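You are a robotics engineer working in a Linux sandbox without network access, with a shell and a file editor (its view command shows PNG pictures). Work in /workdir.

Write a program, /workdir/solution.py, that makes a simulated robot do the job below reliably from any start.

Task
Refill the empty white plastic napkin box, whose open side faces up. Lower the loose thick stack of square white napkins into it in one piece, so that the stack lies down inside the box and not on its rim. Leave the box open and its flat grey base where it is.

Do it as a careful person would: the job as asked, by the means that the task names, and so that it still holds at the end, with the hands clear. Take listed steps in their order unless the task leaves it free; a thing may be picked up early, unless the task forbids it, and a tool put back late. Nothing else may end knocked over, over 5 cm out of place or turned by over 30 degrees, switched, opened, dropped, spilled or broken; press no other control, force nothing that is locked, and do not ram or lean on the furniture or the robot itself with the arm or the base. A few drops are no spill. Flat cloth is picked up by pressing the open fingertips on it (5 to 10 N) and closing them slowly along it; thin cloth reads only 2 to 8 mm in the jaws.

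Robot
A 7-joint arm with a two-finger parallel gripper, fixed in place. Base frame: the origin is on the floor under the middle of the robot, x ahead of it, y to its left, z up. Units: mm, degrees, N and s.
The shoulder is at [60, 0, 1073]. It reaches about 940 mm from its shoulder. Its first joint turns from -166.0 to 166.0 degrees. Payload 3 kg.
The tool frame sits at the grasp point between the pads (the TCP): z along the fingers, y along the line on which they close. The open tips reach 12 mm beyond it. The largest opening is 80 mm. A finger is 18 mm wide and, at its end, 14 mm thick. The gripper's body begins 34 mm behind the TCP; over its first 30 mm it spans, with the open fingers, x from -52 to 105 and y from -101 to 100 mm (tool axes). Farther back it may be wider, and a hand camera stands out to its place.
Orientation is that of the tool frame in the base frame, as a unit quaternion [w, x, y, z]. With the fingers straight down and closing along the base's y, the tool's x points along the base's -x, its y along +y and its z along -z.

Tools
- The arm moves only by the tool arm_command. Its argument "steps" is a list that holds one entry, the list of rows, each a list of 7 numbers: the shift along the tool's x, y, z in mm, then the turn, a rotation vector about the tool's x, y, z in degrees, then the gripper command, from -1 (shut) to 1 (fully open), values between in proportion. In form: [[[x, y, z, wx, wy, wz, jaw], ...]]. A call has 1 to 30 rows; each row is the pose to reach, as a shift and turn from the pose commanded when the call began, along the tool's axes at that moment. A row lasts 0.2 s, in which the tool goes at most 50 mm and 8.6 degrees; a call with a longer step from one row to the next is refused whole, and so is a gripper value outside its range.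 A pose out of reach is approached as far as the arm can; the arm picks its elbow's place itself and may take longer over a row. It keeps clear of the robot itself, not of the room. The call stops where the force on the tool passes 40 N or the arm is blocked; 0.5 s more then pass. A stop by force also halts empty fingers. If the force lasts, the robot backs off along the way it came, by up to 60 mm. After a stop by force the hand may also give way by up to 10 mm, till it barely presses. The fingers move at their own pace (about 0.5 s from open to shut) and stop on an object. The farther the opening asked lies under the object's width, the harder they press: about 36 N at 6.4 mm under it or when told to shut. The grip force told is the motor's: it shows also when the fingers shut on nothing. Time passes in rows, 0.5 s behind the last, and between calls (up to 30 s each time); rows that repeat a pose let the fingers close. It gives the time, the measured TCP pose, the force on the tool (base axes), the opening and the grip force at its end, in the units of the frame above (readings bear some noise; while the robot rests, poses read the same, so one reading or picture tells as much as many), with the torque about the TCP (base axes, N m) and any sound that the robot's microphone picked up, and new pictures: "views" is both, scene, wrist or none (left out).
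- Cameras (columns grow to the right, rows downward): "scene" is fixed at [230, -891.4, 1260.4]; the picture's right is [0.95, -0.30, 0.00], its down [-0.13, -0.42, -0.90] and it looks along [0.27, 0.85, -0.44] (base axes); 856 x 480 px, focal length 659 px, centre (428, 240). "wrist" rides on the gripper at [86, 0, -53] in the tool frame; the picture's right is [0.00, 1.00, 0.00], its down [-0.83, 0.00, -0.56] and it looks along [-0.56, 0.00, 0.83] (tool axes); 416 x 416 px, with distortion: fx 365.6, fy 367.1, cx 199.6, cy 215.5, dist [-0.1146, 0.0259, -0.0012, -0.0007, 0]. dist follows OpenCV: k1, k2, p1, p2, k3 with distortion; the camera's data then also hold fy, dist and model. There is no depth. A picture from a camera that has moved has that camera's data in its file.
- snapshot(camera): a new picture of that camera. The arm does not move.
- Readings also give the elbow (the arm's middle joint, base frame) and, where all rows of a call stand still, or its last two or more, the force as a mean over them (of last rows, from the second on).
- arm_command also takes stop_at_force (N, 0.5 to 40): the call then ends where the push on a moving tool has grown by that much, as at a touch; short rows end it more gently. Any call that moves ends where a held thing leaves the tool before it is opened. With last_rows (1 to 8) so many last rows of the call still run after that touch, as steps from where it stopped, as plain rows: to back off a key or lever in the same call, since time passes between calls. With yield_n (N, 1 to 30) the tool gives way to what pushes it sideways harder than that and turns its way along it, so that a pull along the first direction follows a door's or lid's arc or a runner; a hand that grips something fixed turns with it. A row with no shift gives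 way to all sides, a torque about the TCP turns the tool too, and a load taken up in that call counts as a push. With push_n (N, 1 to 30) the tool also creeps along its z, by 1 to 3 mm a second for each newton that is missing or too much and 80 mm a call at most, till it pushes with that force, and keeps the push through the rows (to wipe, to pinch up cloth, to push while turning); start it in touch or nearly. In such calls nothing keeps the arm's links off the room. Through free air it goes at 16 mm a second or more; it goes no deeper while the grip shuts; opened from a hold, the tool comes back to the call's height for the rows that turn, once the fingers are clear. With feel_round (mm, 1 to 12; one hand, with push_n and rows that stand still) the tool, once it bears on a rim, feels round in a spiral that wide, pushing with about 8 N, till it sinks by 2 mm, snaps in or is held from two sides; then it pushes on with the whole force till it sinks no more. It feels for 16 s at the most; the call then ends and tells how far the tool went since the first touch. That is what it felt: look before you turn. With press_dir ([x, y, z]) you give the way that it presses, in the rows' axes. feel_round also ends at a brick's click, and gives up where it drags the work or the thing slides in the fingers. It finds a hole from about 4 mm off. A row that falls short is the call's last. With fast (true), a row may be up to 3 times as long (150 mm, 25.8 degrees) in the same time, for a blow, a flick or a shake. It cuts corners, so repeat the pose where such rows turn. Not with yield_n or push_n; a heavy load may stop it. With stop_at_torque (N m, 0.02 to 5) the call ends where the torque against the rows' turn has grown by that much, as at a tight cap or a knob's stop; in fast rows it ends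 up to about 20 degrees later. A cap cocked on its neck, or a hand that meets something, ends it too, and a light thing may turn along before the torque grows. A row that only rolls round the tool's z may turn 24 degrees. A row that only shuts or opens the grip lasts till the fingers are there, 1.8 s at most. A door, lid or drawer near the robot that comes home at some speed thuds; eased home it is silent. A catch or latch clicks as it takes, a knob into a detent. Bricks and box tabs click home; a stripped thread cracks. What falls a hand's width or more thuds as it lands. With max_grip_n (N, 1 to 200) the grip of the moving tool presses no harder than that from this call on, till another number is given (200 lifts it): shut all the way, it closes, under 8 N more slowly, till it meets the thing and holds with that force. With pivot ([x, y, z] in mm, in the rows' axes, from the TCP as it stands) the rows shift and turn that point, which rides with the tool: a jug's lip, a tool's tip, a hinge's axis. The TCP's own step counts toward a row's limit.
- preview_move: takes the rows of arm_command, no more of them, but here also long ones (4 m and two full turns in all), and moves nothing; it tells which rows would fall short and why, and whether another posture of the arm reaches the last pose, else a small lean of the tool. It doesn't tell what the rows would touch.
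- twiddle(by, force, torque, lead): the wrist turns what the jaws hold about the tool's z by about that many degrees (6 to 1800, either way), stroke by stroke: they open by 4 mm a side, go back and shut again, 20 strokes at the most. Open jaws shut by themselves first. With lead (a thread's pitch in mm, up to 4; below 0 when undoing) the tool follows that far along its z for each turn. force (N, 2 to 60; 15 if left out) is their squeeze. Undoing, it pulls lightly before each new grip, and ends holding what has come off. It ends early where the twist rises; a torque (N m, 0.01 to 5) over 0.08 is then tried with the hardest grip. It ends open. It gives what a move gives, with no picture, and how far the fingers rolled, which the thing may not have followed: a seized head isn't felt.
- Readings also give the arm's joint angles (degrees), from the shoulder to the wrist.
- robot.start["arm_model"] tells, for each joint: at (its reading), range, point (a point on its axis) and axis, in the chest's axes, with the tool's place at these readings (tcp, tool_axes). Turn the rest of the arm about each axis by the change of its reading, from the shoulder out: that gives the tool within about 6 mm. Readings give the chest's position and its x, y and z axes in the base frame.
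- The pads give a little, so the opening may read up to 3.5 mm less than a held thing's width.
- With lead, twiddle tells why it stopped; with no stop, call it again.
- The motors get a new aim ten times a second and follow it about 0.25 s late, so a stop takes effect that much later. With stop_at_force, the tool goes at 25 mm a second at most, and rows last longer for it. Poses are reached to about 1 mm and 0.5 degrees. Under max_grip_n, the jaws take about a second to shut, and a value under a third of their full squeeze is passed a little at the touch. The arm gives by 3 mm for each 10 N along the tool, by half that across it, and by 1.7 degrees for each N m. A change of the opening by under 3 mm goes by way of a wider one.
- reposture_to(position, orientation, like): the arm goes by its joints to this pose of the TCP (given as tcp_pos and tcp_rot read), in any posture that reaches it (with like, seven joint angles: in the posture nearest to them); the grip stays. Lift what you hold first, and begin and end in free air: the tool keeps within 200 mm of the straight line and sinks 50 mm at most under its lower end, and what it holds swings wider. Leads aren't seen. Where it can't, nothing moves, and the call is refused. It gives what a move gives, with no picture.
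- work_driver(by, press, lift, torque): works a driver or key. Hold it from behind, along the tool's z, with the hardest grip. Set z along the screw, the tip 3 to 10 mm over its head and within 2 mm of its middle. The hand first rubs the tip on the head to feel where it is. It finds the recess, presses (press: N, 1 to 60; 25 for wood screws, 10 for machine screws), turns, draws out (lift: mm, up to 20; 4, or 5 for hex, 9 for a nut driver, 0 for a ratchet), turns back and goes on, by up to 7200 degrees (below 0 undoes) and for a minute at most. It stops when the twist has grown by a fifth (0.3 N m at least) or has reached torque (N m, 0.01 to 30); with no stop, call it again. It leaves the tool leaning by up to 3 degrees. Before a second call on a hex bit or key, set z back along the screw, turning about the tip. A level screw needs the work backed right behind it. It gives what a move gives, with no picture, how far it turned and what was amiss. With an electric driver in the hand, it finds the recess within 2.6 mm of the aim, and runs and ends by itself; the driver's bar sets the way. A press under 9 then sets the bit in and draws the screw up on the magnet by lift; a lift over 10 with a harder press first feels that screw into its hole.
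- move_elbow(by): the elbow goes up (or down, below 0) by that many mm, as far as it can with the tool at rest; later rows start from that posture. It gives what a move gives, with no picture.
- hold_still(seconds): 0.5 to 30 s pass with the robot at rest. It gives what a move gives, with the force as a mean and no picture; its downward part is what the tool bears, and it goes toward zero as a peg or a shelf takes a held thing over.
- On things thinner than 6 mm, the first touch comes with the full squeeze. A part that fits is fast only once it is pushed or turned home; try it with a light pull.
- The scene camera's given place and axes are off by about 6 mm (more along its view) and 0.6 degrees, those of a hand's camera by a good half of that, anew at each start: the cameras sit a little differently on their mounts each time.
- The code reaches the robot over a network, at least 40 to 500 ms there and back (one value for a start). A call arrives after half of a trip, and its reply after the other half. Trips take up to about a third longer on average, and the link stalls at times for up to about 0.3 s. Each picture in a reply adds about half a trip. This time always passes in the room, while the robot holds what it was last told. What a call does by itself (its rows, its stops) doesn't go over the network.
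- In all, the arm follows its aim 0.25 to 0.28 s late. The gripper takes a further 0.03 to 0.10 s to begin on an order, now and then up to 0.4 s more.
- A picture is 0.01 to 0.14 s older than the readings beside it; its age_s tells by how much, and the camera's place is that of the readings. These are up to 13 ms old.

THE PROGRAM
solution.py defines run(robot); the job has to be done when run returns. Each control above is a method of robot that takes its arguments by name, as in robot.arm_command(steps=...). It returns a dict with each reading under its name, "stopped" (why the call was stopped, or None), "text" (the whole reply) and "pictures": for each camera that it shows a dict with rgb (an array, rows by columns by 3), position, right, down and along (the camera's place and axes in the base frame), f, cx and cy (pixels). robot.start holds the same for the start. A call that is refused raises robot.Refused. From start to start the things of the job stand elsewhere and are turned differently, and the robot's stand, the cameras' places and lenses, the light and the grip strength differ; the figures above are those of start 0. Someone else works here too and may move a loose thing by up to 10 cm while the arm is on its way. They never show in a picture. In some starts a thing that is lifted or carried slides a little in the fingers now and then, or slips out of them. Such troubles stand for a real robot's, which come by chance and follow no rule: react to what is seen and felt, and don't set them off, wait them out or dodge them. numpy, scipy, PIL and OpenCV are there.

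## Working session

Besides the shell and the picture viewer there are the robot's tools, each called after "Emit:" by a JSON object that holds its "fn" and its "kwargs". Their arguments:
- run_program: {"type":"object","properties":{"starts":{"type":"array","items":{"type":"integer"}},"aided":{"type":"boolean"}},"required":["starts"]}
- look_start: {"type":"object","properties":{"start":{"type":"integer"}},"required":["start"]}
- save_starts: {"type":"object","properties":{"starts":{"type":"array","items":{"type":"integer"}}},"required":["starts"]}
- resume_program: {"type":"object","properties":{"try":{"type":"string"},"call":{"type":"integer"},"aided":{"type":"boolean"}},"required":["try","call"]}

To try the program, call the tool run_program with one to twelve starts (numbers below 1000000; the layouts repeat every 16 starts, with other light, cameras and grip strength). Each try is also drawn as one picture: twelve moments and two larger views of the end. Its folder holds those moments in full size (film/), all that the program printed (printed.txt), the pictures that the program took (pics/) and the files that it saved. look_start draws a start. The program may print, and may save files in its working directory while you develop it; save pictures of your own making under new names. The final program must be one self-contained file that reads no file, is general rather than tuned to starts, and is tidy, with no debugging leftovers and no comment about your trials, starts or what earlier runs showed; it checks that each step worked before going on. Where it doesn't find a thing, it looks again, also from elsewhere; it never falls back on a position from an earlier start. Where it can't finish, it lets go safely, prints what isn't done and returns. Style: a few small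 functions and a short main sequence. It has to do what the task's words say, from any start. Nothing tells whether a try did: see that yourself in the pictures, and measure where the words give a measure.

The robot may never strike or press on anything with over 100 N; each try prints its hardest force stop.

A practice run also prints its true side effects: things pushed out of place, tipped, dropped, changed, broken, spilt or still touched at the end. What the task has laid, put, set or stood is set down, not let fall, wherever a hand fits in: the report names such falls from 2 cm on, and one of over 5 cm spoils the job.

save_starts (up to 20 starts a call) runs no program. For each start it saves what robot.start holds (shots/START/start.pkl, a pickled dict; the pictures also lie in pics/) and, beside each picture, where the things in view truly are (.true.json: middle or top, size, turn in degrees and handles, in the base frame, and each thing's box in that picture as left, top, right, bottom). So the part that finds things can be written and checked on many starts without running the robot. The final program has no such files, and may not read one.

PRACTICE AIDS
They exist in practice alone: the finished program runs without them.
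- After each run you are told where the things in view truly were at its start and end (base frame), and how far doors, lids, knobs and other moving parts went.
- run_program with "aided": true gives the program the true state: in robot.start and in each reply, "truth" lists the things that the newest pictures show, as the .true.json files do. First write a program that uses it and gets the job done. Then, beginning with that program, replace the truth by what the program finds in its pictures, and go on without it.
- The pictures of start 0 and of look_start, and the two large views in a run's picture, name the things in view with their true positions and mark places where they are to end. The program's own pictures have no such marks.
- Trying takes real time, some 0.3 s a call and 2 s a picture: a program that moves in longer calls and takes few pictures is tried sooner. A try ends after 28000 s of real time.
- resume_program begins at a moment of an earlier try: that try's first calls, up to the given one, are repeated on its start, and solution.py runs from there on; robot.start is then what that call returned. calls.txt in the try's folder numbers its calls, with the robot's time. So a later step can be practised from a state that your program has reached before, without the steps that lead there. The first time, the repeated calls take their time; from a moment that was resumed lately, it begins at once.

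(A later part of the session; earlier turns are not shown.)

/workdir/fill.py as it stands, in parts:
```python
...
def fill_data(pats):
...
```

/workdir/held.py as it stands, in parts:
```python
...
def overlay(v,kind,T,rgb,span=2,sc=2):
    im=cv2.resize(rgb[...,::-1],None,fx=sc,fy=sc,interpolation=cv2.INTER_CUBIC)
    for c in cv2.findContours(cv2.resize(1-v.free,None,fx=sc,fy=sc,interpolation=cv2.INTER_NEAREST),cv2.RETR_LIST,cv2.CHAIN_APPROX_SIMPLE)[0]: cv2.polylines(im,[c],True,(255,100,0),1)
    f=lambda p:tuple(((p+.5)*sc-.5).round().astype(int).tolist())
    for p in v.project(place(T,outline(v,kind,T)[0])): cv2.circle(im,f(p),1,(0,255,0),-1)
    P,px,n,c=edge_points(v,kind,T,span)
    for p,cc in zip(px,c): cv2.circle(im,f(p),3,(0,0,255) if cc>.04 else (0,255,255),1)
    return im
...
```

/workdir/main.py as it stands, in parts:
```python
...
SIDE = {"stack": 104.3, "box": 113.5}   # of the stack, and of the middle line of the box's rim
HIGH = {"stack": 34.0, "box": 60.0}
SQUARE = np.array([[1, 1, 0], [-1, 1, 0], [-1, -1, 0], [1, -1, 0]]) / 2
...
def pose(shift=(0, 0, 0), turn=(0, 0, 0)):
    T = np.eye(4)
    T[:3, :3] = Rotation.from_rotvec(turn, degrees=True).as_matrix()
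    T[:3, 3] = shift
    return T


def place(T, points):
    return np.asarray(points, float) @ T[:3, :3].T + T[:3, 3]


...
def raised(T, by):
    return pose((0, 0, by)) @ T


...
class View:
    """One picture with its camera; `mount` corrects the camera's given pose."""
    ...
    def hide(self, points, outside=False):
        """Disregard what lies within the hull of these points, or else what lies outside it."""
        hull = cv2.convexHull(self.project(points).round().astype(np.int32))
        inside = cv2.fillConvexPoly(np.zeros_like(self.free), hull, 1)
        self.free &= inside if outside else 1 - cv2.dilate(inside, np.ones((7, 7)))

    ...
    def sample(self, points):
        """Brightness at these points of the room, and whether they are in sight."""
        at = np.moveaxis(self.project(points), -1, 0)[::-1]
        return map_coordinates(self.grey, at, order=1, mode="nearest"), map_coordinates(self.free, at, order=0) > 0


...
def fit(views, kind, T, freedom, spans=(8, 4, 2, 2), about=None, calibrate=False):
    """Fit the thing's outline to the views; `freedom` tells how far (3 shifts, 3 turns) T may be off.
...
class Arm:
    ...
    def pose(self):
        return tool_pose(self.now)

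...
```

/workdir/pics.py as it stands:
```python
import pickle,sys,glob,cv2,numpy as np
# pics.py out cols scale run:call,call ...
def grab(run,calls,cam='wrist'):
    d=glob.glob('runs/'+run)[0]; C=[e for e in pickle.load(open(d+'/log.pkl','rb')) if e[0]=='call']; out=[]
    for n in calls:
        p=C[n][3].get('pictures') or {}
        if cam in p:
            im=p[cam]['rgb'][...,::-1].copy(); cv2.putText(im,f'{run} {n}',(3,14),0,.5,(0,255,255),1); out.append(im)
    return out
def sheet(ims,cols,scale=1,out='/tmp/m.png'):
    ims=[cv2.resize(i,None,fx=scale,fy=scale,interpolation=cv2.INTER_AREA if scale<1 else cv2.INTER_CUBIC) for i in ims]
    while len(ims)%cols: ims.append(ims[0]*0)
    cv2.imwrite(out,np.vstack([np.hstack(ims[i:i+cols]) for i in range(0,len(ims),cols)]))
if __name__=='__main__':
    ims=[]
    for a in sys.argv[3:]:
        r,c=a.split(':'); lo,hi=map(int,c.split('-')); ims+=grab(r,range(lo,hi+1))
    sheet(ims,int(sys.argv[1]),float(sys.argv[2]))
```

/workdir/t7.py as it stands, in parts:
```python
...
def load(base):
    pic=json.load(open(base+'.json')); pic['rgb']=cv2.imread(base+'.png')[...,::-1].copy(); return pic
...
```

View /tmp/m.png

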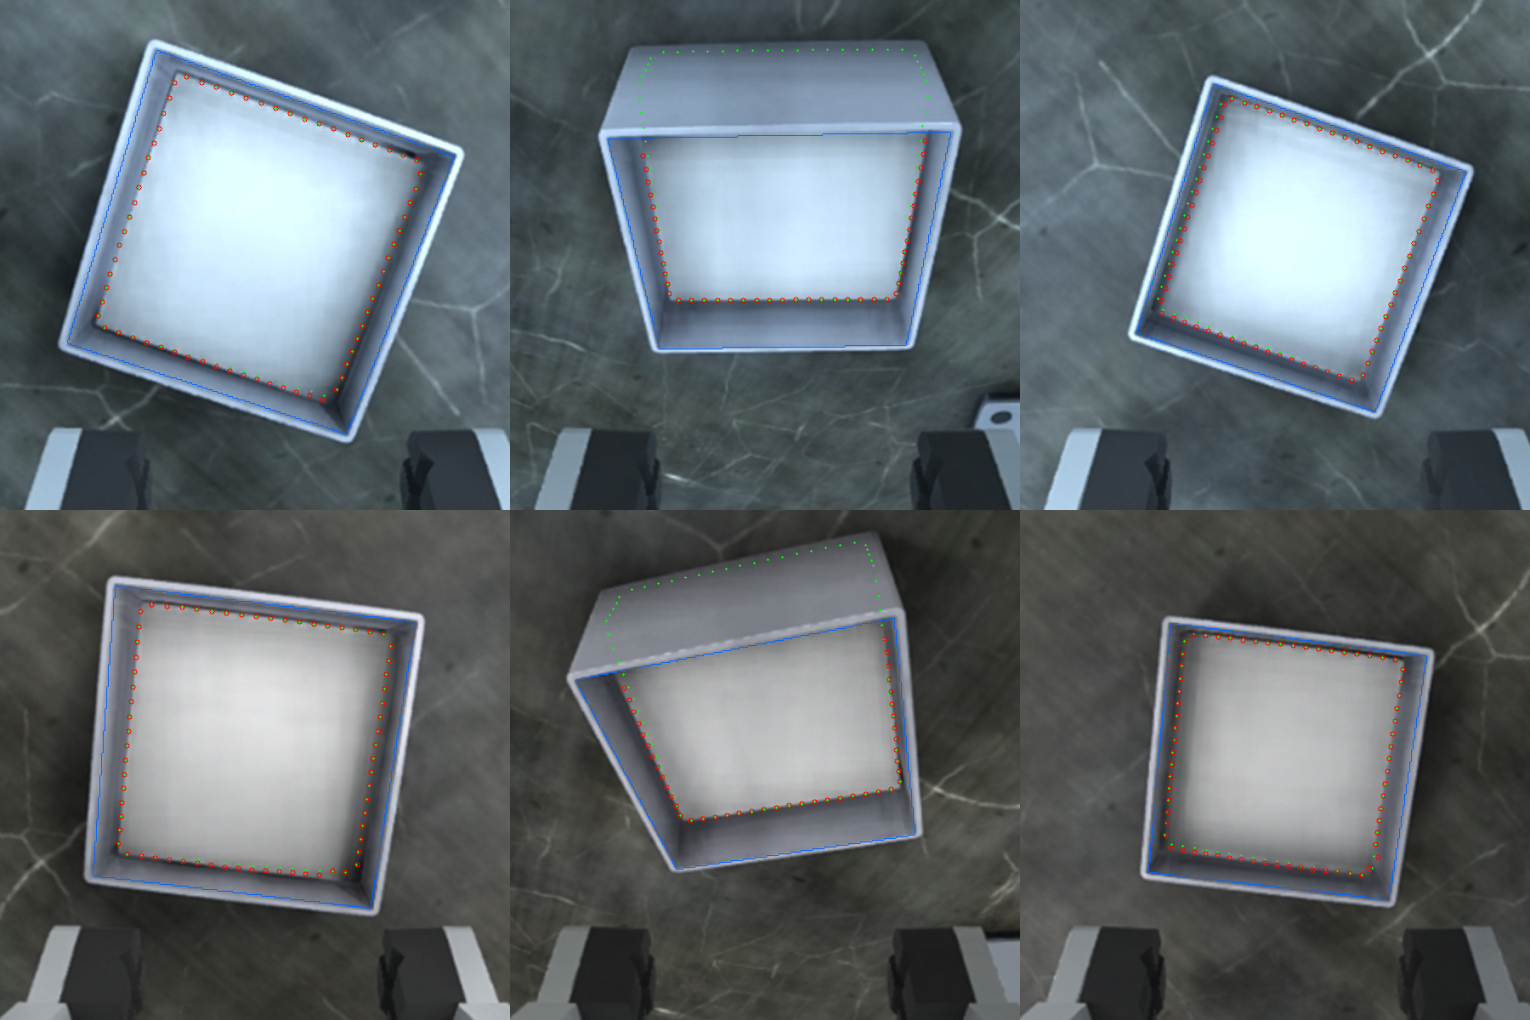

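```bash
cd /workdir && cat > t8.py <<'E'
from fill import *
def test(vs,box):
    for v in vs: v.hide(place(box, SQUARE * (SIDE["box"] - 5)), outside=True)
    lying=raised(box,-24); T,sh=fit(vs,'stack',lying,(2,2,6,.01,.01,2),spans=(5,3,2))
    return f'{T[2,3]-lying[2,3]:.0f}/{sh:.2f}'
D=fill_data(['015','016','017'])
for want in (True,False):
    print(want,*[test([View(x,'wrist',r['mount']) for x in r['rs']],r['box']) for r in D if bool(r['full'])==want])
def state(d):
    L=pickle.load(open(d+'/log.pkl','rb')); rs=[]; tr={}
    for e in L:
        if e[0]=='call':
            upd(tr,e[3])
            if e[1] in('arm_command','start'): now=e[3]
            if e[1]=='snapshot' and e[4].startswith('look<_run'): rs.append({**now,'pictures':e[3]['pictures']})
    return rs,L[-1][2][0],L[-1][2][1],tr
for s in (1,3,6,7,14,15,8,10,11,12,16):
    rs,box,mount,tr=state(f'runs/014_start{s}'); vs=[View(x,'wrist',mount) for x in rs]
    b,sh=fit(vs,'box',box,(10,10,1,.01,.01,5)); print(s,f'box share {sh:.2f}',err('box',b,tr),test(vs,b))
E
python3 t8.py
```

```text
True -1/0.75 0/0.78 -1/0.71 0/0.79 0/0.76 -1/0.74 0/0.81 1/0.93 1/0.96 0/0.94 0/0.85 0/0.69 1/0.83 -1/0.74 0/0.82 1/0.93 0/0.72 0/0.85 0/0.72 1/0.90 -1/0.75 0/0.76 1/0.87 1/0.97 1/0.74 0/0.81 -1/0.75 -1/0.75 -1/0.74 1/0.93 -1/0.72 1/0.94 0/0.78 0/0.79 0/0.75 1/0.75
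False -23/0.30 -19/0.00 -36/0.54 -31/0.57 -36/0.33 -16/0.02 -31/0.71 -31/0.53 -31/0.66 -33/0.87 -31/0.62 -13/0.33 -30/0.69 -31/0.72 -35/0.72 -34/0.36 -36/0.14 -31/0.59 -30/0.75 -33/0.15 -17/0.00 -30/0.59 -36/0.56 -30/0.62 -31/0.49 -32/0.84 -37/0.22 -38/0.08 -34/0.41 -37/0.56 -34/0.28 -35/0.90 -34/0.21 -32/0.87 -34/0.12 -21/0.29 -31/0.69 -31/0.72
1 box share 0.39 err [-0.3  0.1 -0.1] dyaw 0.4 tilt 0.0 -10/0.00
3 box share 0.65 err [ 0.3  0.7 -0.8] dyaw 0.2 tilt 0.0 13/0.32
6 box share 0.47 err [ 0.5 -0.4 -0.6] dyaw 0.2 tilt 0.0 6/0.06
7 box share 0.50 err [ 0.8  0.2 -0.7] dyaw 0.6 tilt 0.0 -30/0.40
14 box share 0.49 err [ 1.  -0.6 -1. ] dyaw 0.4 tilt 0.0 -18/0.14
15 box share 0.43 err [ 0.3  0.5 -0.9] dyaw 0.2 tilt 0.0 10/0.12
8 box share 1.00 err [-0.5  0.3 -0.8] dyaw 0.3 tilt 0.0 1/0.89
10 box share 1.00 err [ 0.4  0.4 -0.7] dyaw 0.8 tilt 0.0 1/0.97
11 box share 1.00 err [-0.2 -0.4 -1.5] dyaw -0.2 tilt 0.0 1/0.91
12 box share 1.00 err [-0.3 -0.2  0.1] dyaw 0.0 tilt 0.0 0/0.85
16 box share 1.00 err [-0.5 -0.7 -0.3] dyaw 0.2 tilt 0.0 0/0.76
```

```bash
cd /workdir && cat > t9.py <<'E'
from fill import *
from scipy.optimize import differential_evolution
import time
def state(d):
    L=pickle.load(open(d+'/log.pkl','rb')); rs=[]; tr={}
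    for e in L:
        if e[0]=='call':
            upd(tr,e[3])
            if e[1] in('arm_command','start'): now=e[3]
            if e[1]=='snapshot' and e[4].startswith('look<_run'): rs.append({**now,'pictures':e[3]['pictures']})
    return rs,L[-1][2][0],L[-1][2][1],tr
def state5():
    C=[e for e in pickle.load(open('runs/012_start5/log.pkl','rb'))]; rs=[]; n=-1; tr={}
    for e in C:
        if e[0]=='call':
            n+=1
            if n<98: upd(tr,e[3])
            if e[1] in('arm_command','start'): now=e[3]
            if n in(88,91,96): rs.append({**now,'pictures':e[3]['pictures']})
        elif n==52 and e[1]=='fit': box=e[3][0]; mount=e[4][0]
    return rs,box,mount,tr
def block_in(views,box,seed=0):
    grid=np.stack(np.meshgrid(*[np.linspace(-.48,.48,n) for n in (6,6,3)]),-1).reshape(-1,3)*[SIDE['stack'],SIDE['stack'],HIGH['stack']]
    whites=[np.percentile(v.sample(place(box,grid))[0],90) for v in views]
    def turn(x): return Rotation.from_rotvec(x[...,3:]*[1,1,0],degrees=True)*Rotation.from_rotvec(x[...,3:]*[0,0,1],degrees=True)
    def cost(x):
        pts=np.einsum('nij,mj->nmi',turn(x.T).as_matrix(),grid)+x.T[:,None,:3]
        total=0
        for v,white in zip(views,whites):
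            grey,seen=v.sample(place(box,pts))
            eye=place(np.linalg.inv(box),v.eye()); cross=pts+(eye-pts)*(pts[...,2:]/(pts[...,2:]-eye[2]))
            hidden=(pts[...,2]<0)&(abs(pts[...,:2]).max(-1)<58)&(abs(cross[...,:2]).max(-1)>55)
            total=total+np.where(seen&~hidden,np.clip((grey/white-0.62)*5,-1,1),0.4).mean(1)
        return -total+(pts[...,2]<-60).mean(1)*10
    r=differential_evolution(cost,[(-110,110),(-110,110),(-45,30),(-70,70),(-70,70),(-50,50)],popsize=25,maxiter=150,tol=1e-3,seed=seed,vectorized=True,updating='deferred',polish=False)
    return box@pose(r.x[:3],turn(r.x).as_rotvec(degrees=True))@pose((0,0,17)),r.fun/len(views)
if __name__=='__main__':
  ims=[]
  for s in (1,3,6,7,14,15,5):
    rs,box,mount,tr=state(f'runs/014_start{s}') if s!=5 else state5(); vs=[View(x,'wrist',mount) for x in rs]
    box,sh=fit(vs,'box',box,(10,10,1,.01,.01,5))
    for seed in (0,1):
        t=time.time(); T,f=block_in(vs,box,seed); print(s,f'{f:.2f} {time.time()-t:.1f}s',err('stack',T,tr),end=' -> ')
        T,sh=fit(vs,'stack',T,(6,6,6,5,5,5)); print(err('stack',T,tr),f'{sh:.2f}')
    ims+=[overlay(v,'stack',T,x['pictures']['wrist']['rgb'],sc=1) for v,x in list(zip(vs,rs))[1:3]]
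  sheet(ims,4,.95)
E
python3 t9.py
```

```text
1 -0.87 1.7s err [  8.9  -7.1 -21.2] dyaw 0.3 tilt 86.7 -> err [ 11.   -3.5 -21.7] dyaw -20.4 tilt 86.4 0.05
1 -0.87 1.6s err [  8.6  -6.6 -21.1] dyaw 0.5 tilt 86.3 -> err [  8.8  -7.1 -13.2] dyaw 1.4 tilt 85.9 0.09
3 -0.87 1.3s err [5.7 8.9 7.2] dyaw 5.9 tilt 68.4 -> err [ 5.4 12.3 -3.4] dyaw 17.3 tilt 69.0 0.22
3 -0.87 1.6s err [5.7 8.9 7.1] dyaw 6.0 tilt 68.4 -> err [ 5.4 12.3 -3.4] dyaw 17.4 tilt 69.2 0.22
6 -0.99 1.3s err [  4.1   3.9 -31.7] dyaw -2.5 tilt 38.0 -> err [  1.8   0.2 -14.1] dyaw -2.4 tilt 25.5 0.21
6 -0.99 1.2s err [  3.9   3.6 -31.5] dyaw -2.3 tilt 38.2 -> err [  1.8   0.1 -14.1] dyaw -2.7 tilt 25.5 0.22
7 -0.98 0.9s err [  6.5  -4.  -25.5] dyaw -7.3 tilt 37.7 -> err [ 1.9 -4.  -2.3] dyaw -3.4 tilt 22.7 0.28
7 -0.98 1.0s err [  6.5  -3.3 -25.1] dyaw -7.7 tilt 39.2 -> err [ 1.6 -3.9 -1.6] dyaw -2.7 tilt 20.2 0.38
14 -0.90 1.2s err [  6.   -5.5 -23.6] dyaw 37.4 tilt 86.3 -> err [  5.   -7.1 -20. ] dyaw 36.0 tilt 89.0 0.03
14 -0.91 1.1s err [  4.8  -5.4 -23.8] dyaw 39.4 tilt 85.6 -> err [  6.2  -9.9 -12.6] dyaw -30.7 tilt 83.6 0.12
15 -0.94 1.2s err [-0.7  0.1 -6.2] dyaw -37.2 tilt 78.3 -> err [-1.2  0.6 -3.6] dyaw -36.6 tilt 77.4 0.22
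15 -0.91 1.1s err [  4.2  -2.1 -19.6] dyaw 5.4 tilt 66.6 -> err [  1.1  -6.1 -25.5] dyaw 2.5 tilt 62.2 0.18
5 -0.88 0.9s err [5.  2.6 7. ] dyaw -27.7 tilt 66.9 -> err [3.5 3.9 9.7] dyaw -28.9 tilt 62.3 0.24
5 -0.88 1.5s err [5.  2.5 7. ] dyaw -27.8 tilt 66.9 -> err [3.3 4.3 8.5] dyaw -28.3 tilt 61.4 0.27
```

View /tmp/m.png

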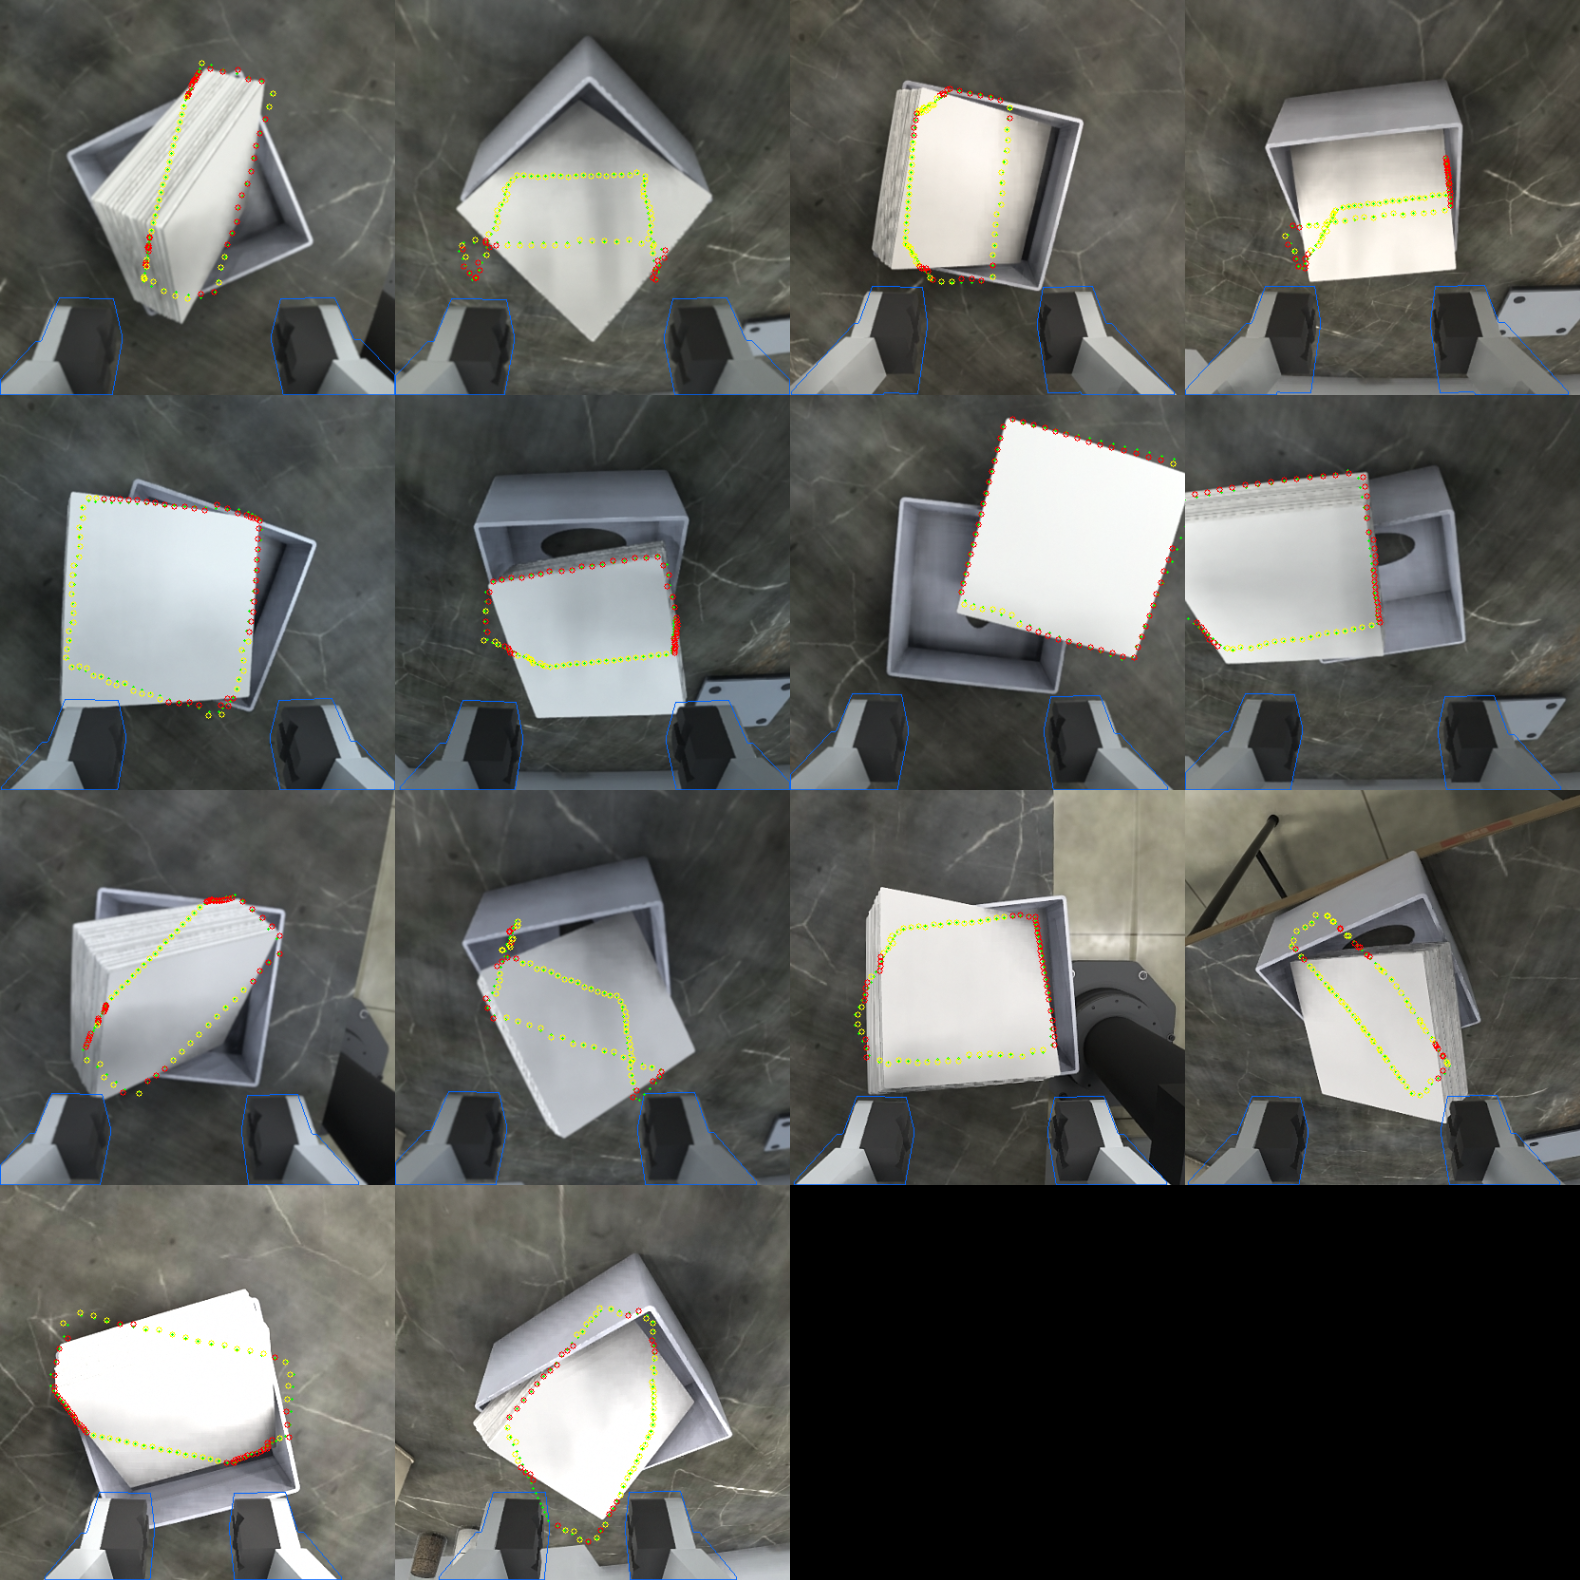

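```bash
cd /workdir && cat -n main.py | sed -n 1,290p
```

```text
     1	"""Lay the stack of napkins into the open napkin box.
     2	
     3	The stack is wider than the jaws, so it is pinched across one corner, carried level and lowered
     4	until the fingertips are just over the rim. A slack grip then lets it sink to the box's floor.
     5	Lengths are in mm and angles in degrees. Poses are 4 x 4; that of a thing is that of its top.
     6	"""
     7	import cv2
     8	import numpy as np
     9	from scipy.ndimage import map_coordinates, uniform_filter1d
    10	from scipy.optimize import least_squares
    11	from scipy.spatial.transform import Rotation
    12	
    13	COUNTER = 750.0                         # rough height to search at; true heights are measured
    14	SIDE = {"stack": 104.3, "box": 113.5}   # of the stack, and of the middle line of the box's rim
    15	HIGH = {"stack": 34.0, "box": 60.0}
    16	SQUARE = np.array([[1, 1, 0], [-1, 1, 0], [-1, -1, 0], [1, -1, 0]]) / 2
    17	SHOULDER = np.array([60.0, 0.0])
    18	PINCH_OUT, PINCH_DOWN = 61.0, 5.3       # the TCP from the middle of the stack's top
    19	GOOD_GAP = (20.0, 33.0)                 # opening of the jaws on a well pinched corner
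    20	CARRY = 60.0                            # the TCP over the rim on the way
    21	
    22	
    23	class Trouble(Exception):
    24	    """A step has not worked."""
    25	
    26	
    27	# ---------------------------------------------------------------- poses
    28	
    29	def pose(shift=(0, 0, 0), turn=(0, 0, 0)):
    30	    T = np.eye(4)
    31	    T[:3, :3] = Rotation.from_rotvec(turn, degrees=True).as_matrix()
    32	    T[:3, 3] = shift
    33	    return T
    34	
    35	
    36	def place(T, points):
    37	    return np.asarray(points, float) @ T[:3, :3].T + T[:3, 3]
    38	
    39	
    40	def between(A, B):
    41	    """B in the frame of A."""
    42	    return np.linalg.inv(A) @ B
    43	
    44	
    45	def raised(T, by):
    46	    return pose((0, 0, by)) @ T
    47	
    48	
    49	def yaw(T):
    50	    return np.degrees(np.arctan2(T[1, 0], T[0, 0]))
    51	
    52	
    53	def tilt(T):
    54	    return np.degrees(np.arccos(min(abs(T[2, 2]), 1)))
    55	
    56	
    57	def bearing(point):
    58	    return np.degrees(np.arctan2(point[1] - SHOULDER[1], point[0] - SHOULDER[0]))
    59	
    60	
    61	def hand(point, heading, lean=0):
    62	    """Fingers down, the wrist camera looking toward `heading`; `lean` tips that side down."""
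    63	    return pose(point, (0, 0, heading)) @ pose(turn=(0, 180 + lean, 0))
    64	
    65	
    66	def tool_pose(reading):
    67	    w, x, y, z = reading["tcp_rot"]
    68	    return pose(reading["tcp_pos"], Rotation.from_quat([x, y, z, w]).as_rotvec(degrees=True))
    69	
    70	
    71	def polar(T):
    72	    """Radius, bearing and height round the shoulder, wrist turn within its free range, two leans."""
    73	    heading, *leans = Rotation.from_matrix(T[:3, :3] * [-1, 1, -1]).as_euler("ZYX", degrees=True)
    74	    round_by = bearing(T[:, 3])
    75	    turn = (heading - round_by + 135) % 360 - 135
    76	    return np.array([np.linalg.norm(T[:2, 3] - SHOULDER), round_by, T[2, 3], turn, *leans])
    77	
    78	
    79	def path(start, goal, step):
    80	    """Poses up to `goal`, at most `step` and 8 degrees apart, that swing round the robot."""
    81	    a, b = polar(start), polar(goal)
    82	    d = b - a
    83	    length = np.linalg.norm([d[0], np.radians(d[1]) * max(a[0], b[0]), d[2]])
    84	    angle = np.hypot(d[1] + d[3], d[4]) + abs(d[5])
    85	    poses = []
    86	    for radius, round_by, z, turn, *leans in np.linspace(a, b, 2 + int(max(length / step, angle / 8)))[1:]:
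    87	        T = pose((*SHOULDER, z), (0, 0, round_by)) @ pose((radius, 0, 0))
    88	        T[:3, :3] = Rotation.from_euler("ZYX", [round_by + turn, *leans], degrees=True).as_matrix() * [-1, 1, -1]
    89	        poses.append(T)
    90	    return poses
    91	
    92	
    93	def corners(stack):
    94	    """The stack's four top corners, then the four under them."""
    95	    top = SQUARE * SIDE["stack"]
    96	    return place(stack, np.vstack([top, top - [0, 0, HIGH["stack"]]]))
    97	
    98	
    99	# ---------------------------------------------------------------- seeing
   100	
   101	def camera_pose(picture):
   102	    return np.vstack([np.column_stack([picture[k] for k in ("right", "down", "along", "position")]), [0, 0, 0, 1]])
   103	
   104	
   105	class View:
   106	    """One picture with its camera; `mount` corrects the camera's given pose."""
   107	
   108	    def __init__(self, reading, camera, mount=np.eye(4)):
   109	        picture = reading["pictures"][camera]
   110	        self.given, self.mount = camera_pose(picture), mount
   111	        self.focal = np.array([picture["f"], picture.get("fy", picture["f"])])
   112	        self.centre = np.array([picture["cx"], picture["cy"]])
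   113	        self.dist = picture.get("dist", np.zeros(5))
   114	        self.grey = cv2.GaussianBlur(picture["rgb"].astype(np.float32).mean(axis=2), (0, 0), 0.6)
   115	        self.free = np.ones(self.grey.shape, np.uint8)
   116	        if camera == "wrist":
   117	            self.hide_fingers(tool_pose(reading), reading["finger_gap"] / 2)
   118	
   119	    def hide_fingers(self, tool, half_gap):
   120	        for side in (1, -1):
   121	            for sections in (((12, 0, 13), (-10, 0, 14)), ((-1, 8, 15), (-28, 12, 28))):
   122	                self.hide(place(tool, [(x, side * (half_gap + y), z) for z, *ys in sections
   123	                                       for y in ys for x in (-8, 8)]))
   124	
   125	    def hide(self, points, outside=False):
   126	        """Disregard what lies within the hull of these points, or else what lies outside it."""
   127	        hull = cv2.convexHull(self.project(points).round().astype(np.int32))
   128	        inside = cv2.fillConvexPoly(np.zeros_like(self.free), hull, 1)
   129	        self.free &= inside if outside else 1 - cv2.dilate(inside, np.ones((7, 7)))
   130	
   131	    def eye(self):
   132	        return (self.given @ self.mount)[:3, 3]
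   133	
   134	    def project(self, points):
   135	        q = place(np.linalg.inv(self.given @ self.mount), points)
   136	        x, y = np.moveaxis(np.clip(q[..., :2] / np.maximum(q[..., 2:], 1), -1.2, 1.2), -1, 0)
   137	        k1, k2, p1, p2, k3 = self.dist
   138	        r = x * x + y * y
   139	        g = 1 + r * (k1 + r * (k2 + r * k3))
   140	        bent = [x * g + 2 * p1 * x * y + p2 * (r + 2 * x * x), y * g + p1 * (r + 2 * y * y) + 2 * p2 * x * y]
   141	        return np.stack(bent, -1) * self.focal + self.centre
   142	
   143	    def sample(self, points):
   144	        """Brightness at these points of the room, and whether they are in sight."""
   145	        at = np.moveaxis(self.project(points), -1, 0)[::-1]
   146	        return map_coordinates(self.grey, at, order=1, mode="nearest"), map_coordinates(self.free, at, order=0) > 0
   147	
   148	
   149	def square_score(light, seen, kind, cell, k):
   150	    """For each cell of a top-down picture, how well the thing, set upright, fits around it."""
   151	    half = int(round(SIDE[kind] / cell / 2))
   152	    sides = []
   153	    for axis in (0, 1):
   154	        order = 1 if axis == 0 else -1
   155	        smooth = cv2.blur(light, (5, 1)[::order])
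   156	        before, after = np.roll(smooth, k, axis), np.roll(smooth, -k, axis)
   157	        ok = seen * np.roll(seen, k, axis) * np.roll(seen, -k, axis)
   158	        for sign in (1, -1):
   159	            if kind == "box":       # a thin bright line, a cell either way allowed
   160	                edge = cv2.dilate(smooth - np.maximum(before, after), np.ones((3, 1)[::order])) / 0.15
   161	            else:
   162	                edge = sign * (before - after) / 0.3
   163	            line = cv2.blur(np.clip(edge, -0.5, 1) * ok, (2 * half - 3, 1)[::order])
   164	            sides.append(np.roll(line, -sign * half, axis))
   165	    score = np.mean(np.sqrt(np.maximum(sides, 0)), axis=0)
   166	    if kind == "stack":     # its top is plain, and about the brightest thing in sight
   167	        inside = (2 * half - 9,) * 2
   168	        mean = cv2.blur(light, inside)
   169	        spread = np.sqrt(np.maximum(cv2.blur(light * light, inside) - mean * mean, 0))
   170	        score += 0.6 * np.minimum(mean - np.percentile(light[seen > 0], 99.5), 0) - spread
   171	    return score
   172	
   173	
   174	def search(view, kind, plane, reach, cell=2.0):
   175	    """Up to three (score, pose) of the thing in `plane`, within `reach` of that plane's origin."""
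   176	    n = int((reach + SIDE[kind]) / cell)
   177	    steps = np.arange(-n, n + 1) * cell
   178	    grid = np.dstack([*np.meshgrid(steps, steps), np.zeros((2 * n + 1,) * 2)])
   179	    grey, seen = view.sample(place(plane, grid))
   180	    if seen.sum() < 500:
   181	        return []
   182	    layers = np.dstack([np.log(grey + 10), seen]).astype(np.float32)
   183	    k = int(np.clip(np.linalg.norm(view.eye() - plane[:3, 3]) / view.focal[0] * 1.6 + 1, 2, 4))
   184	    best, turn = np.full(seen.shape, -1.0), np.zeros(seen.shape)
   185	    for angle in range(0, 90, 3):
   186	        M = cv2.getRotationMatrix2D((n, n), angle, 1)
   187	        light, ok = cv2.split(cv2.warpAffine(layers, M, seen.shape))
   188	        score = square_score(light, np.floor(ok + 0.01), kind, cell, k)
   189	        score = cv2.warpAffine(score, M, seen.shape, flags=cv2.WARP_INVERSE_MAP | cv2.INTER_NEAREST)
   190	        turn[score > best] = angle
   191	        best = np.maximum(best, score)
   192	    radius = np.linalg.norm(place(plane, grid)[..., :2] - SHOULDER, axis=-1)
   193	    best[(radius < 250) | (radius > 1000) | (np.linalg.norm(grid, axis=-1) > reach)] = -1
   194	    found = []
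   195	    while len(found) < 3 and best.max() > 0.5:
   196	        at = np.unravel_index(best.argmax(), best.shape)
   197	        found.append((best[at], plane @ pose(grid[at], (0, 0, turn[at]))))
   198	        best[np.linalg.norm(grid - grid[at], axis=-1) < 60] = -1
   199	    return found
   200	
   201	
   202	def outline(view, kind, T):
   203	    """Points of the box's rim or the stack's silhouette in its own frame, with the ways along and out."""
   204	    top, drop = SQUARE * SIDE[kind], np.array([0, 0, -HIGH[kind]])
   205	    eye = place(np.linalg.inv(T), view.eye())
   206	    outs = SQUARE + np.roll(SQUARE, 1, 0)
   207	    facing = (outs @ eye > SIDE[kind] / 2) & (kind == "stack")
   208	    edges = [(top[i - 1] + drop * facing[i], top[i] + drop * facing[i], outs[i]) for i in range(4)]
   209	    for i in np.flatnonzero(facing != np.roll(facing, -1)):
   210	        across = np.cross(top[i] - eye, drop)
   211	        edges.append((top[i], top[i] + drop, across / np.linalg.norm(across) * np.sign(across @ top[i])))
   212	    rows = []
   213	    for a, b, out in edges:
   214	        length = np.linalg.norm(b - a)
   215	        rows += [(a + (b - a) * s / length, (b - a) / length, out) for s in np.arange(4, length - 3, 6)]
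   216	    return np.moveaxis(np.array(rows), 1, 0)
   217	
   218	
   219	def edge_points(view, kind, T, span):
   220	    """Outline points in sight; for each, the pixel, normal and contrast of the best edge within `span`."""
   221	    points, ways, outs = outline(view, kind, T)
   222	    shifts = np.arange(-span - 3, span + 3.01, 0.25)
   223	    lines = points[:, None] + shifts[:, None] * outs[:, None]
   224	    grey, seen = view.sample(place(T, [lines + s * ways[:, None] for s in np.linspace(-2.5, 2.5, 6)]))
   225	    light, seen = np.log(grey.mean(axis=0) + 10), seen.all(axis=0)
   226	    width = 3 if kind == "box" else 4
   227	    light = light if kind == "box" else uniform_filter1d(light, 7)
   228	    fall = (np.roll(light, width, 1) - np.roll(light, -width, 1)) * np.roll(seen, 7, 1) * np.roll(seen, -7, 1)
   229	    if kind == "box":       # the rim is a bright line: a rise and then a fall
   230	        fall = np.sqrt(np.maximum(np.roll(fall, -5, 1), 0) * np.maximum(-np.roll(fall, 5, 1), 0))
   231	    best = np.arange(len(points)), 12 + fall[:, 12:-12].argmax(axis=1)
   232	    pixels = view.project(place(T, lines[best]))
   233	    normals = (view.project(place(T, lines[best] + ways)) - pixels)[:, ::-1] * [1, -1]
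   234	    normals /= np.linalg.norm(normals, axis=1, keepdims=True) + 1e-9
   235	    keep = seen[:, len(shifts) // 2 - 7:len(shifts) // 2 + 8].all(axis=1)
   236	    return points[keep], pixels[keep], normals[keep], fall[best][keep]
   237	
   238	
   239	def fit(views, kind, T, freedom, spans=(8, 4, 2, 2), about=None, calibrate=False):
   240	    """Fit the thing's outline to the views; `freedom` tells how far (3 shifts, 3 turns) T may be off.
   241	
   242	    Returns the pose and the share of the outline that matches in the worst view.
   243	    With `calibrate` the views' common mount is fitted too."""
   244	    scale = np.array([*freedom, *((4, 4, 4, 0.5, 0.5, 0.5) if calibrate else ())], float)
   245	    mount, about = views[0].mount, T if about is None else about
   246	
   247	    def moved(x):
   248	        x = x * scale
   249	        for view in views if calibrate else ():
   250	            view.mount = mount @ pose(x[6:9], x[9:])
   251	        return about @ pose(x[:3], x[3:6]) @ between(about, T)
   252	
   253	    def misses(x, edges):
   254	        now = moved(x)
   255	        return [np.where(contrast > 0.04, ((view.project(place(now, points)) - pixels) * normals).sum(axis=1), 99)
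   256	                for view, (points, pixels, normals, contrast) in zip(views, edges)]
   257	
   258	    def cost(x, edges, soft):
   259	        miss = np.concatenate(misses(x, edges)) / soft
   260	        return np.concatenate([np.sign(miss) * np.sqrt(np.log1p(miss * miss)), x])
   261	
   262	    x = np.zeros(len(scale))
   263	    for span in spans:
   264	        edges = [edge_points(view, kind, moved(x), span) for view in views]
   265	        x = least_squares(cost, x, args=(edges, span / 2.5), max_nfev=30).x
   266	    return moved(x), min((abs(miss) < 2).sum() / max(len(miss), 12) for miss in misses(x, edges))
   267	
   268	
   269	# ---------------------------------------------------------------- moving
   270	
   271	class Arm:
   272	    """The robot with its newest reading."""
   273	
   274	    def __init__(self, robot):
   275	        self.robot, self.now, self.jaw = robot, robot.start, 1.0
   276	        self.home = self.pose()
   277	        self.camera = between(self.home, camera_pose(robot.start["pictures"]["wrist"]))
   278	        self.mount = np.eye(4)
   279	
   280	    def pose(self):
   281	        return tool_pose(self.now)
   282	
   283	    def gap(self):
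   284	        return self.now["finger_gap"]
   285	
   286	    def rows(self, start, poses):
   287	        steps = [between(start, T) for T in poses]
   288	        return [[[*map(float, T[:3, 3]), *map(float, Rotation.from_matrix(T[:3, :3]).as_rotvec(degrees=True)), self.jaw]
   289	                 for T in steps]]
   290	
```

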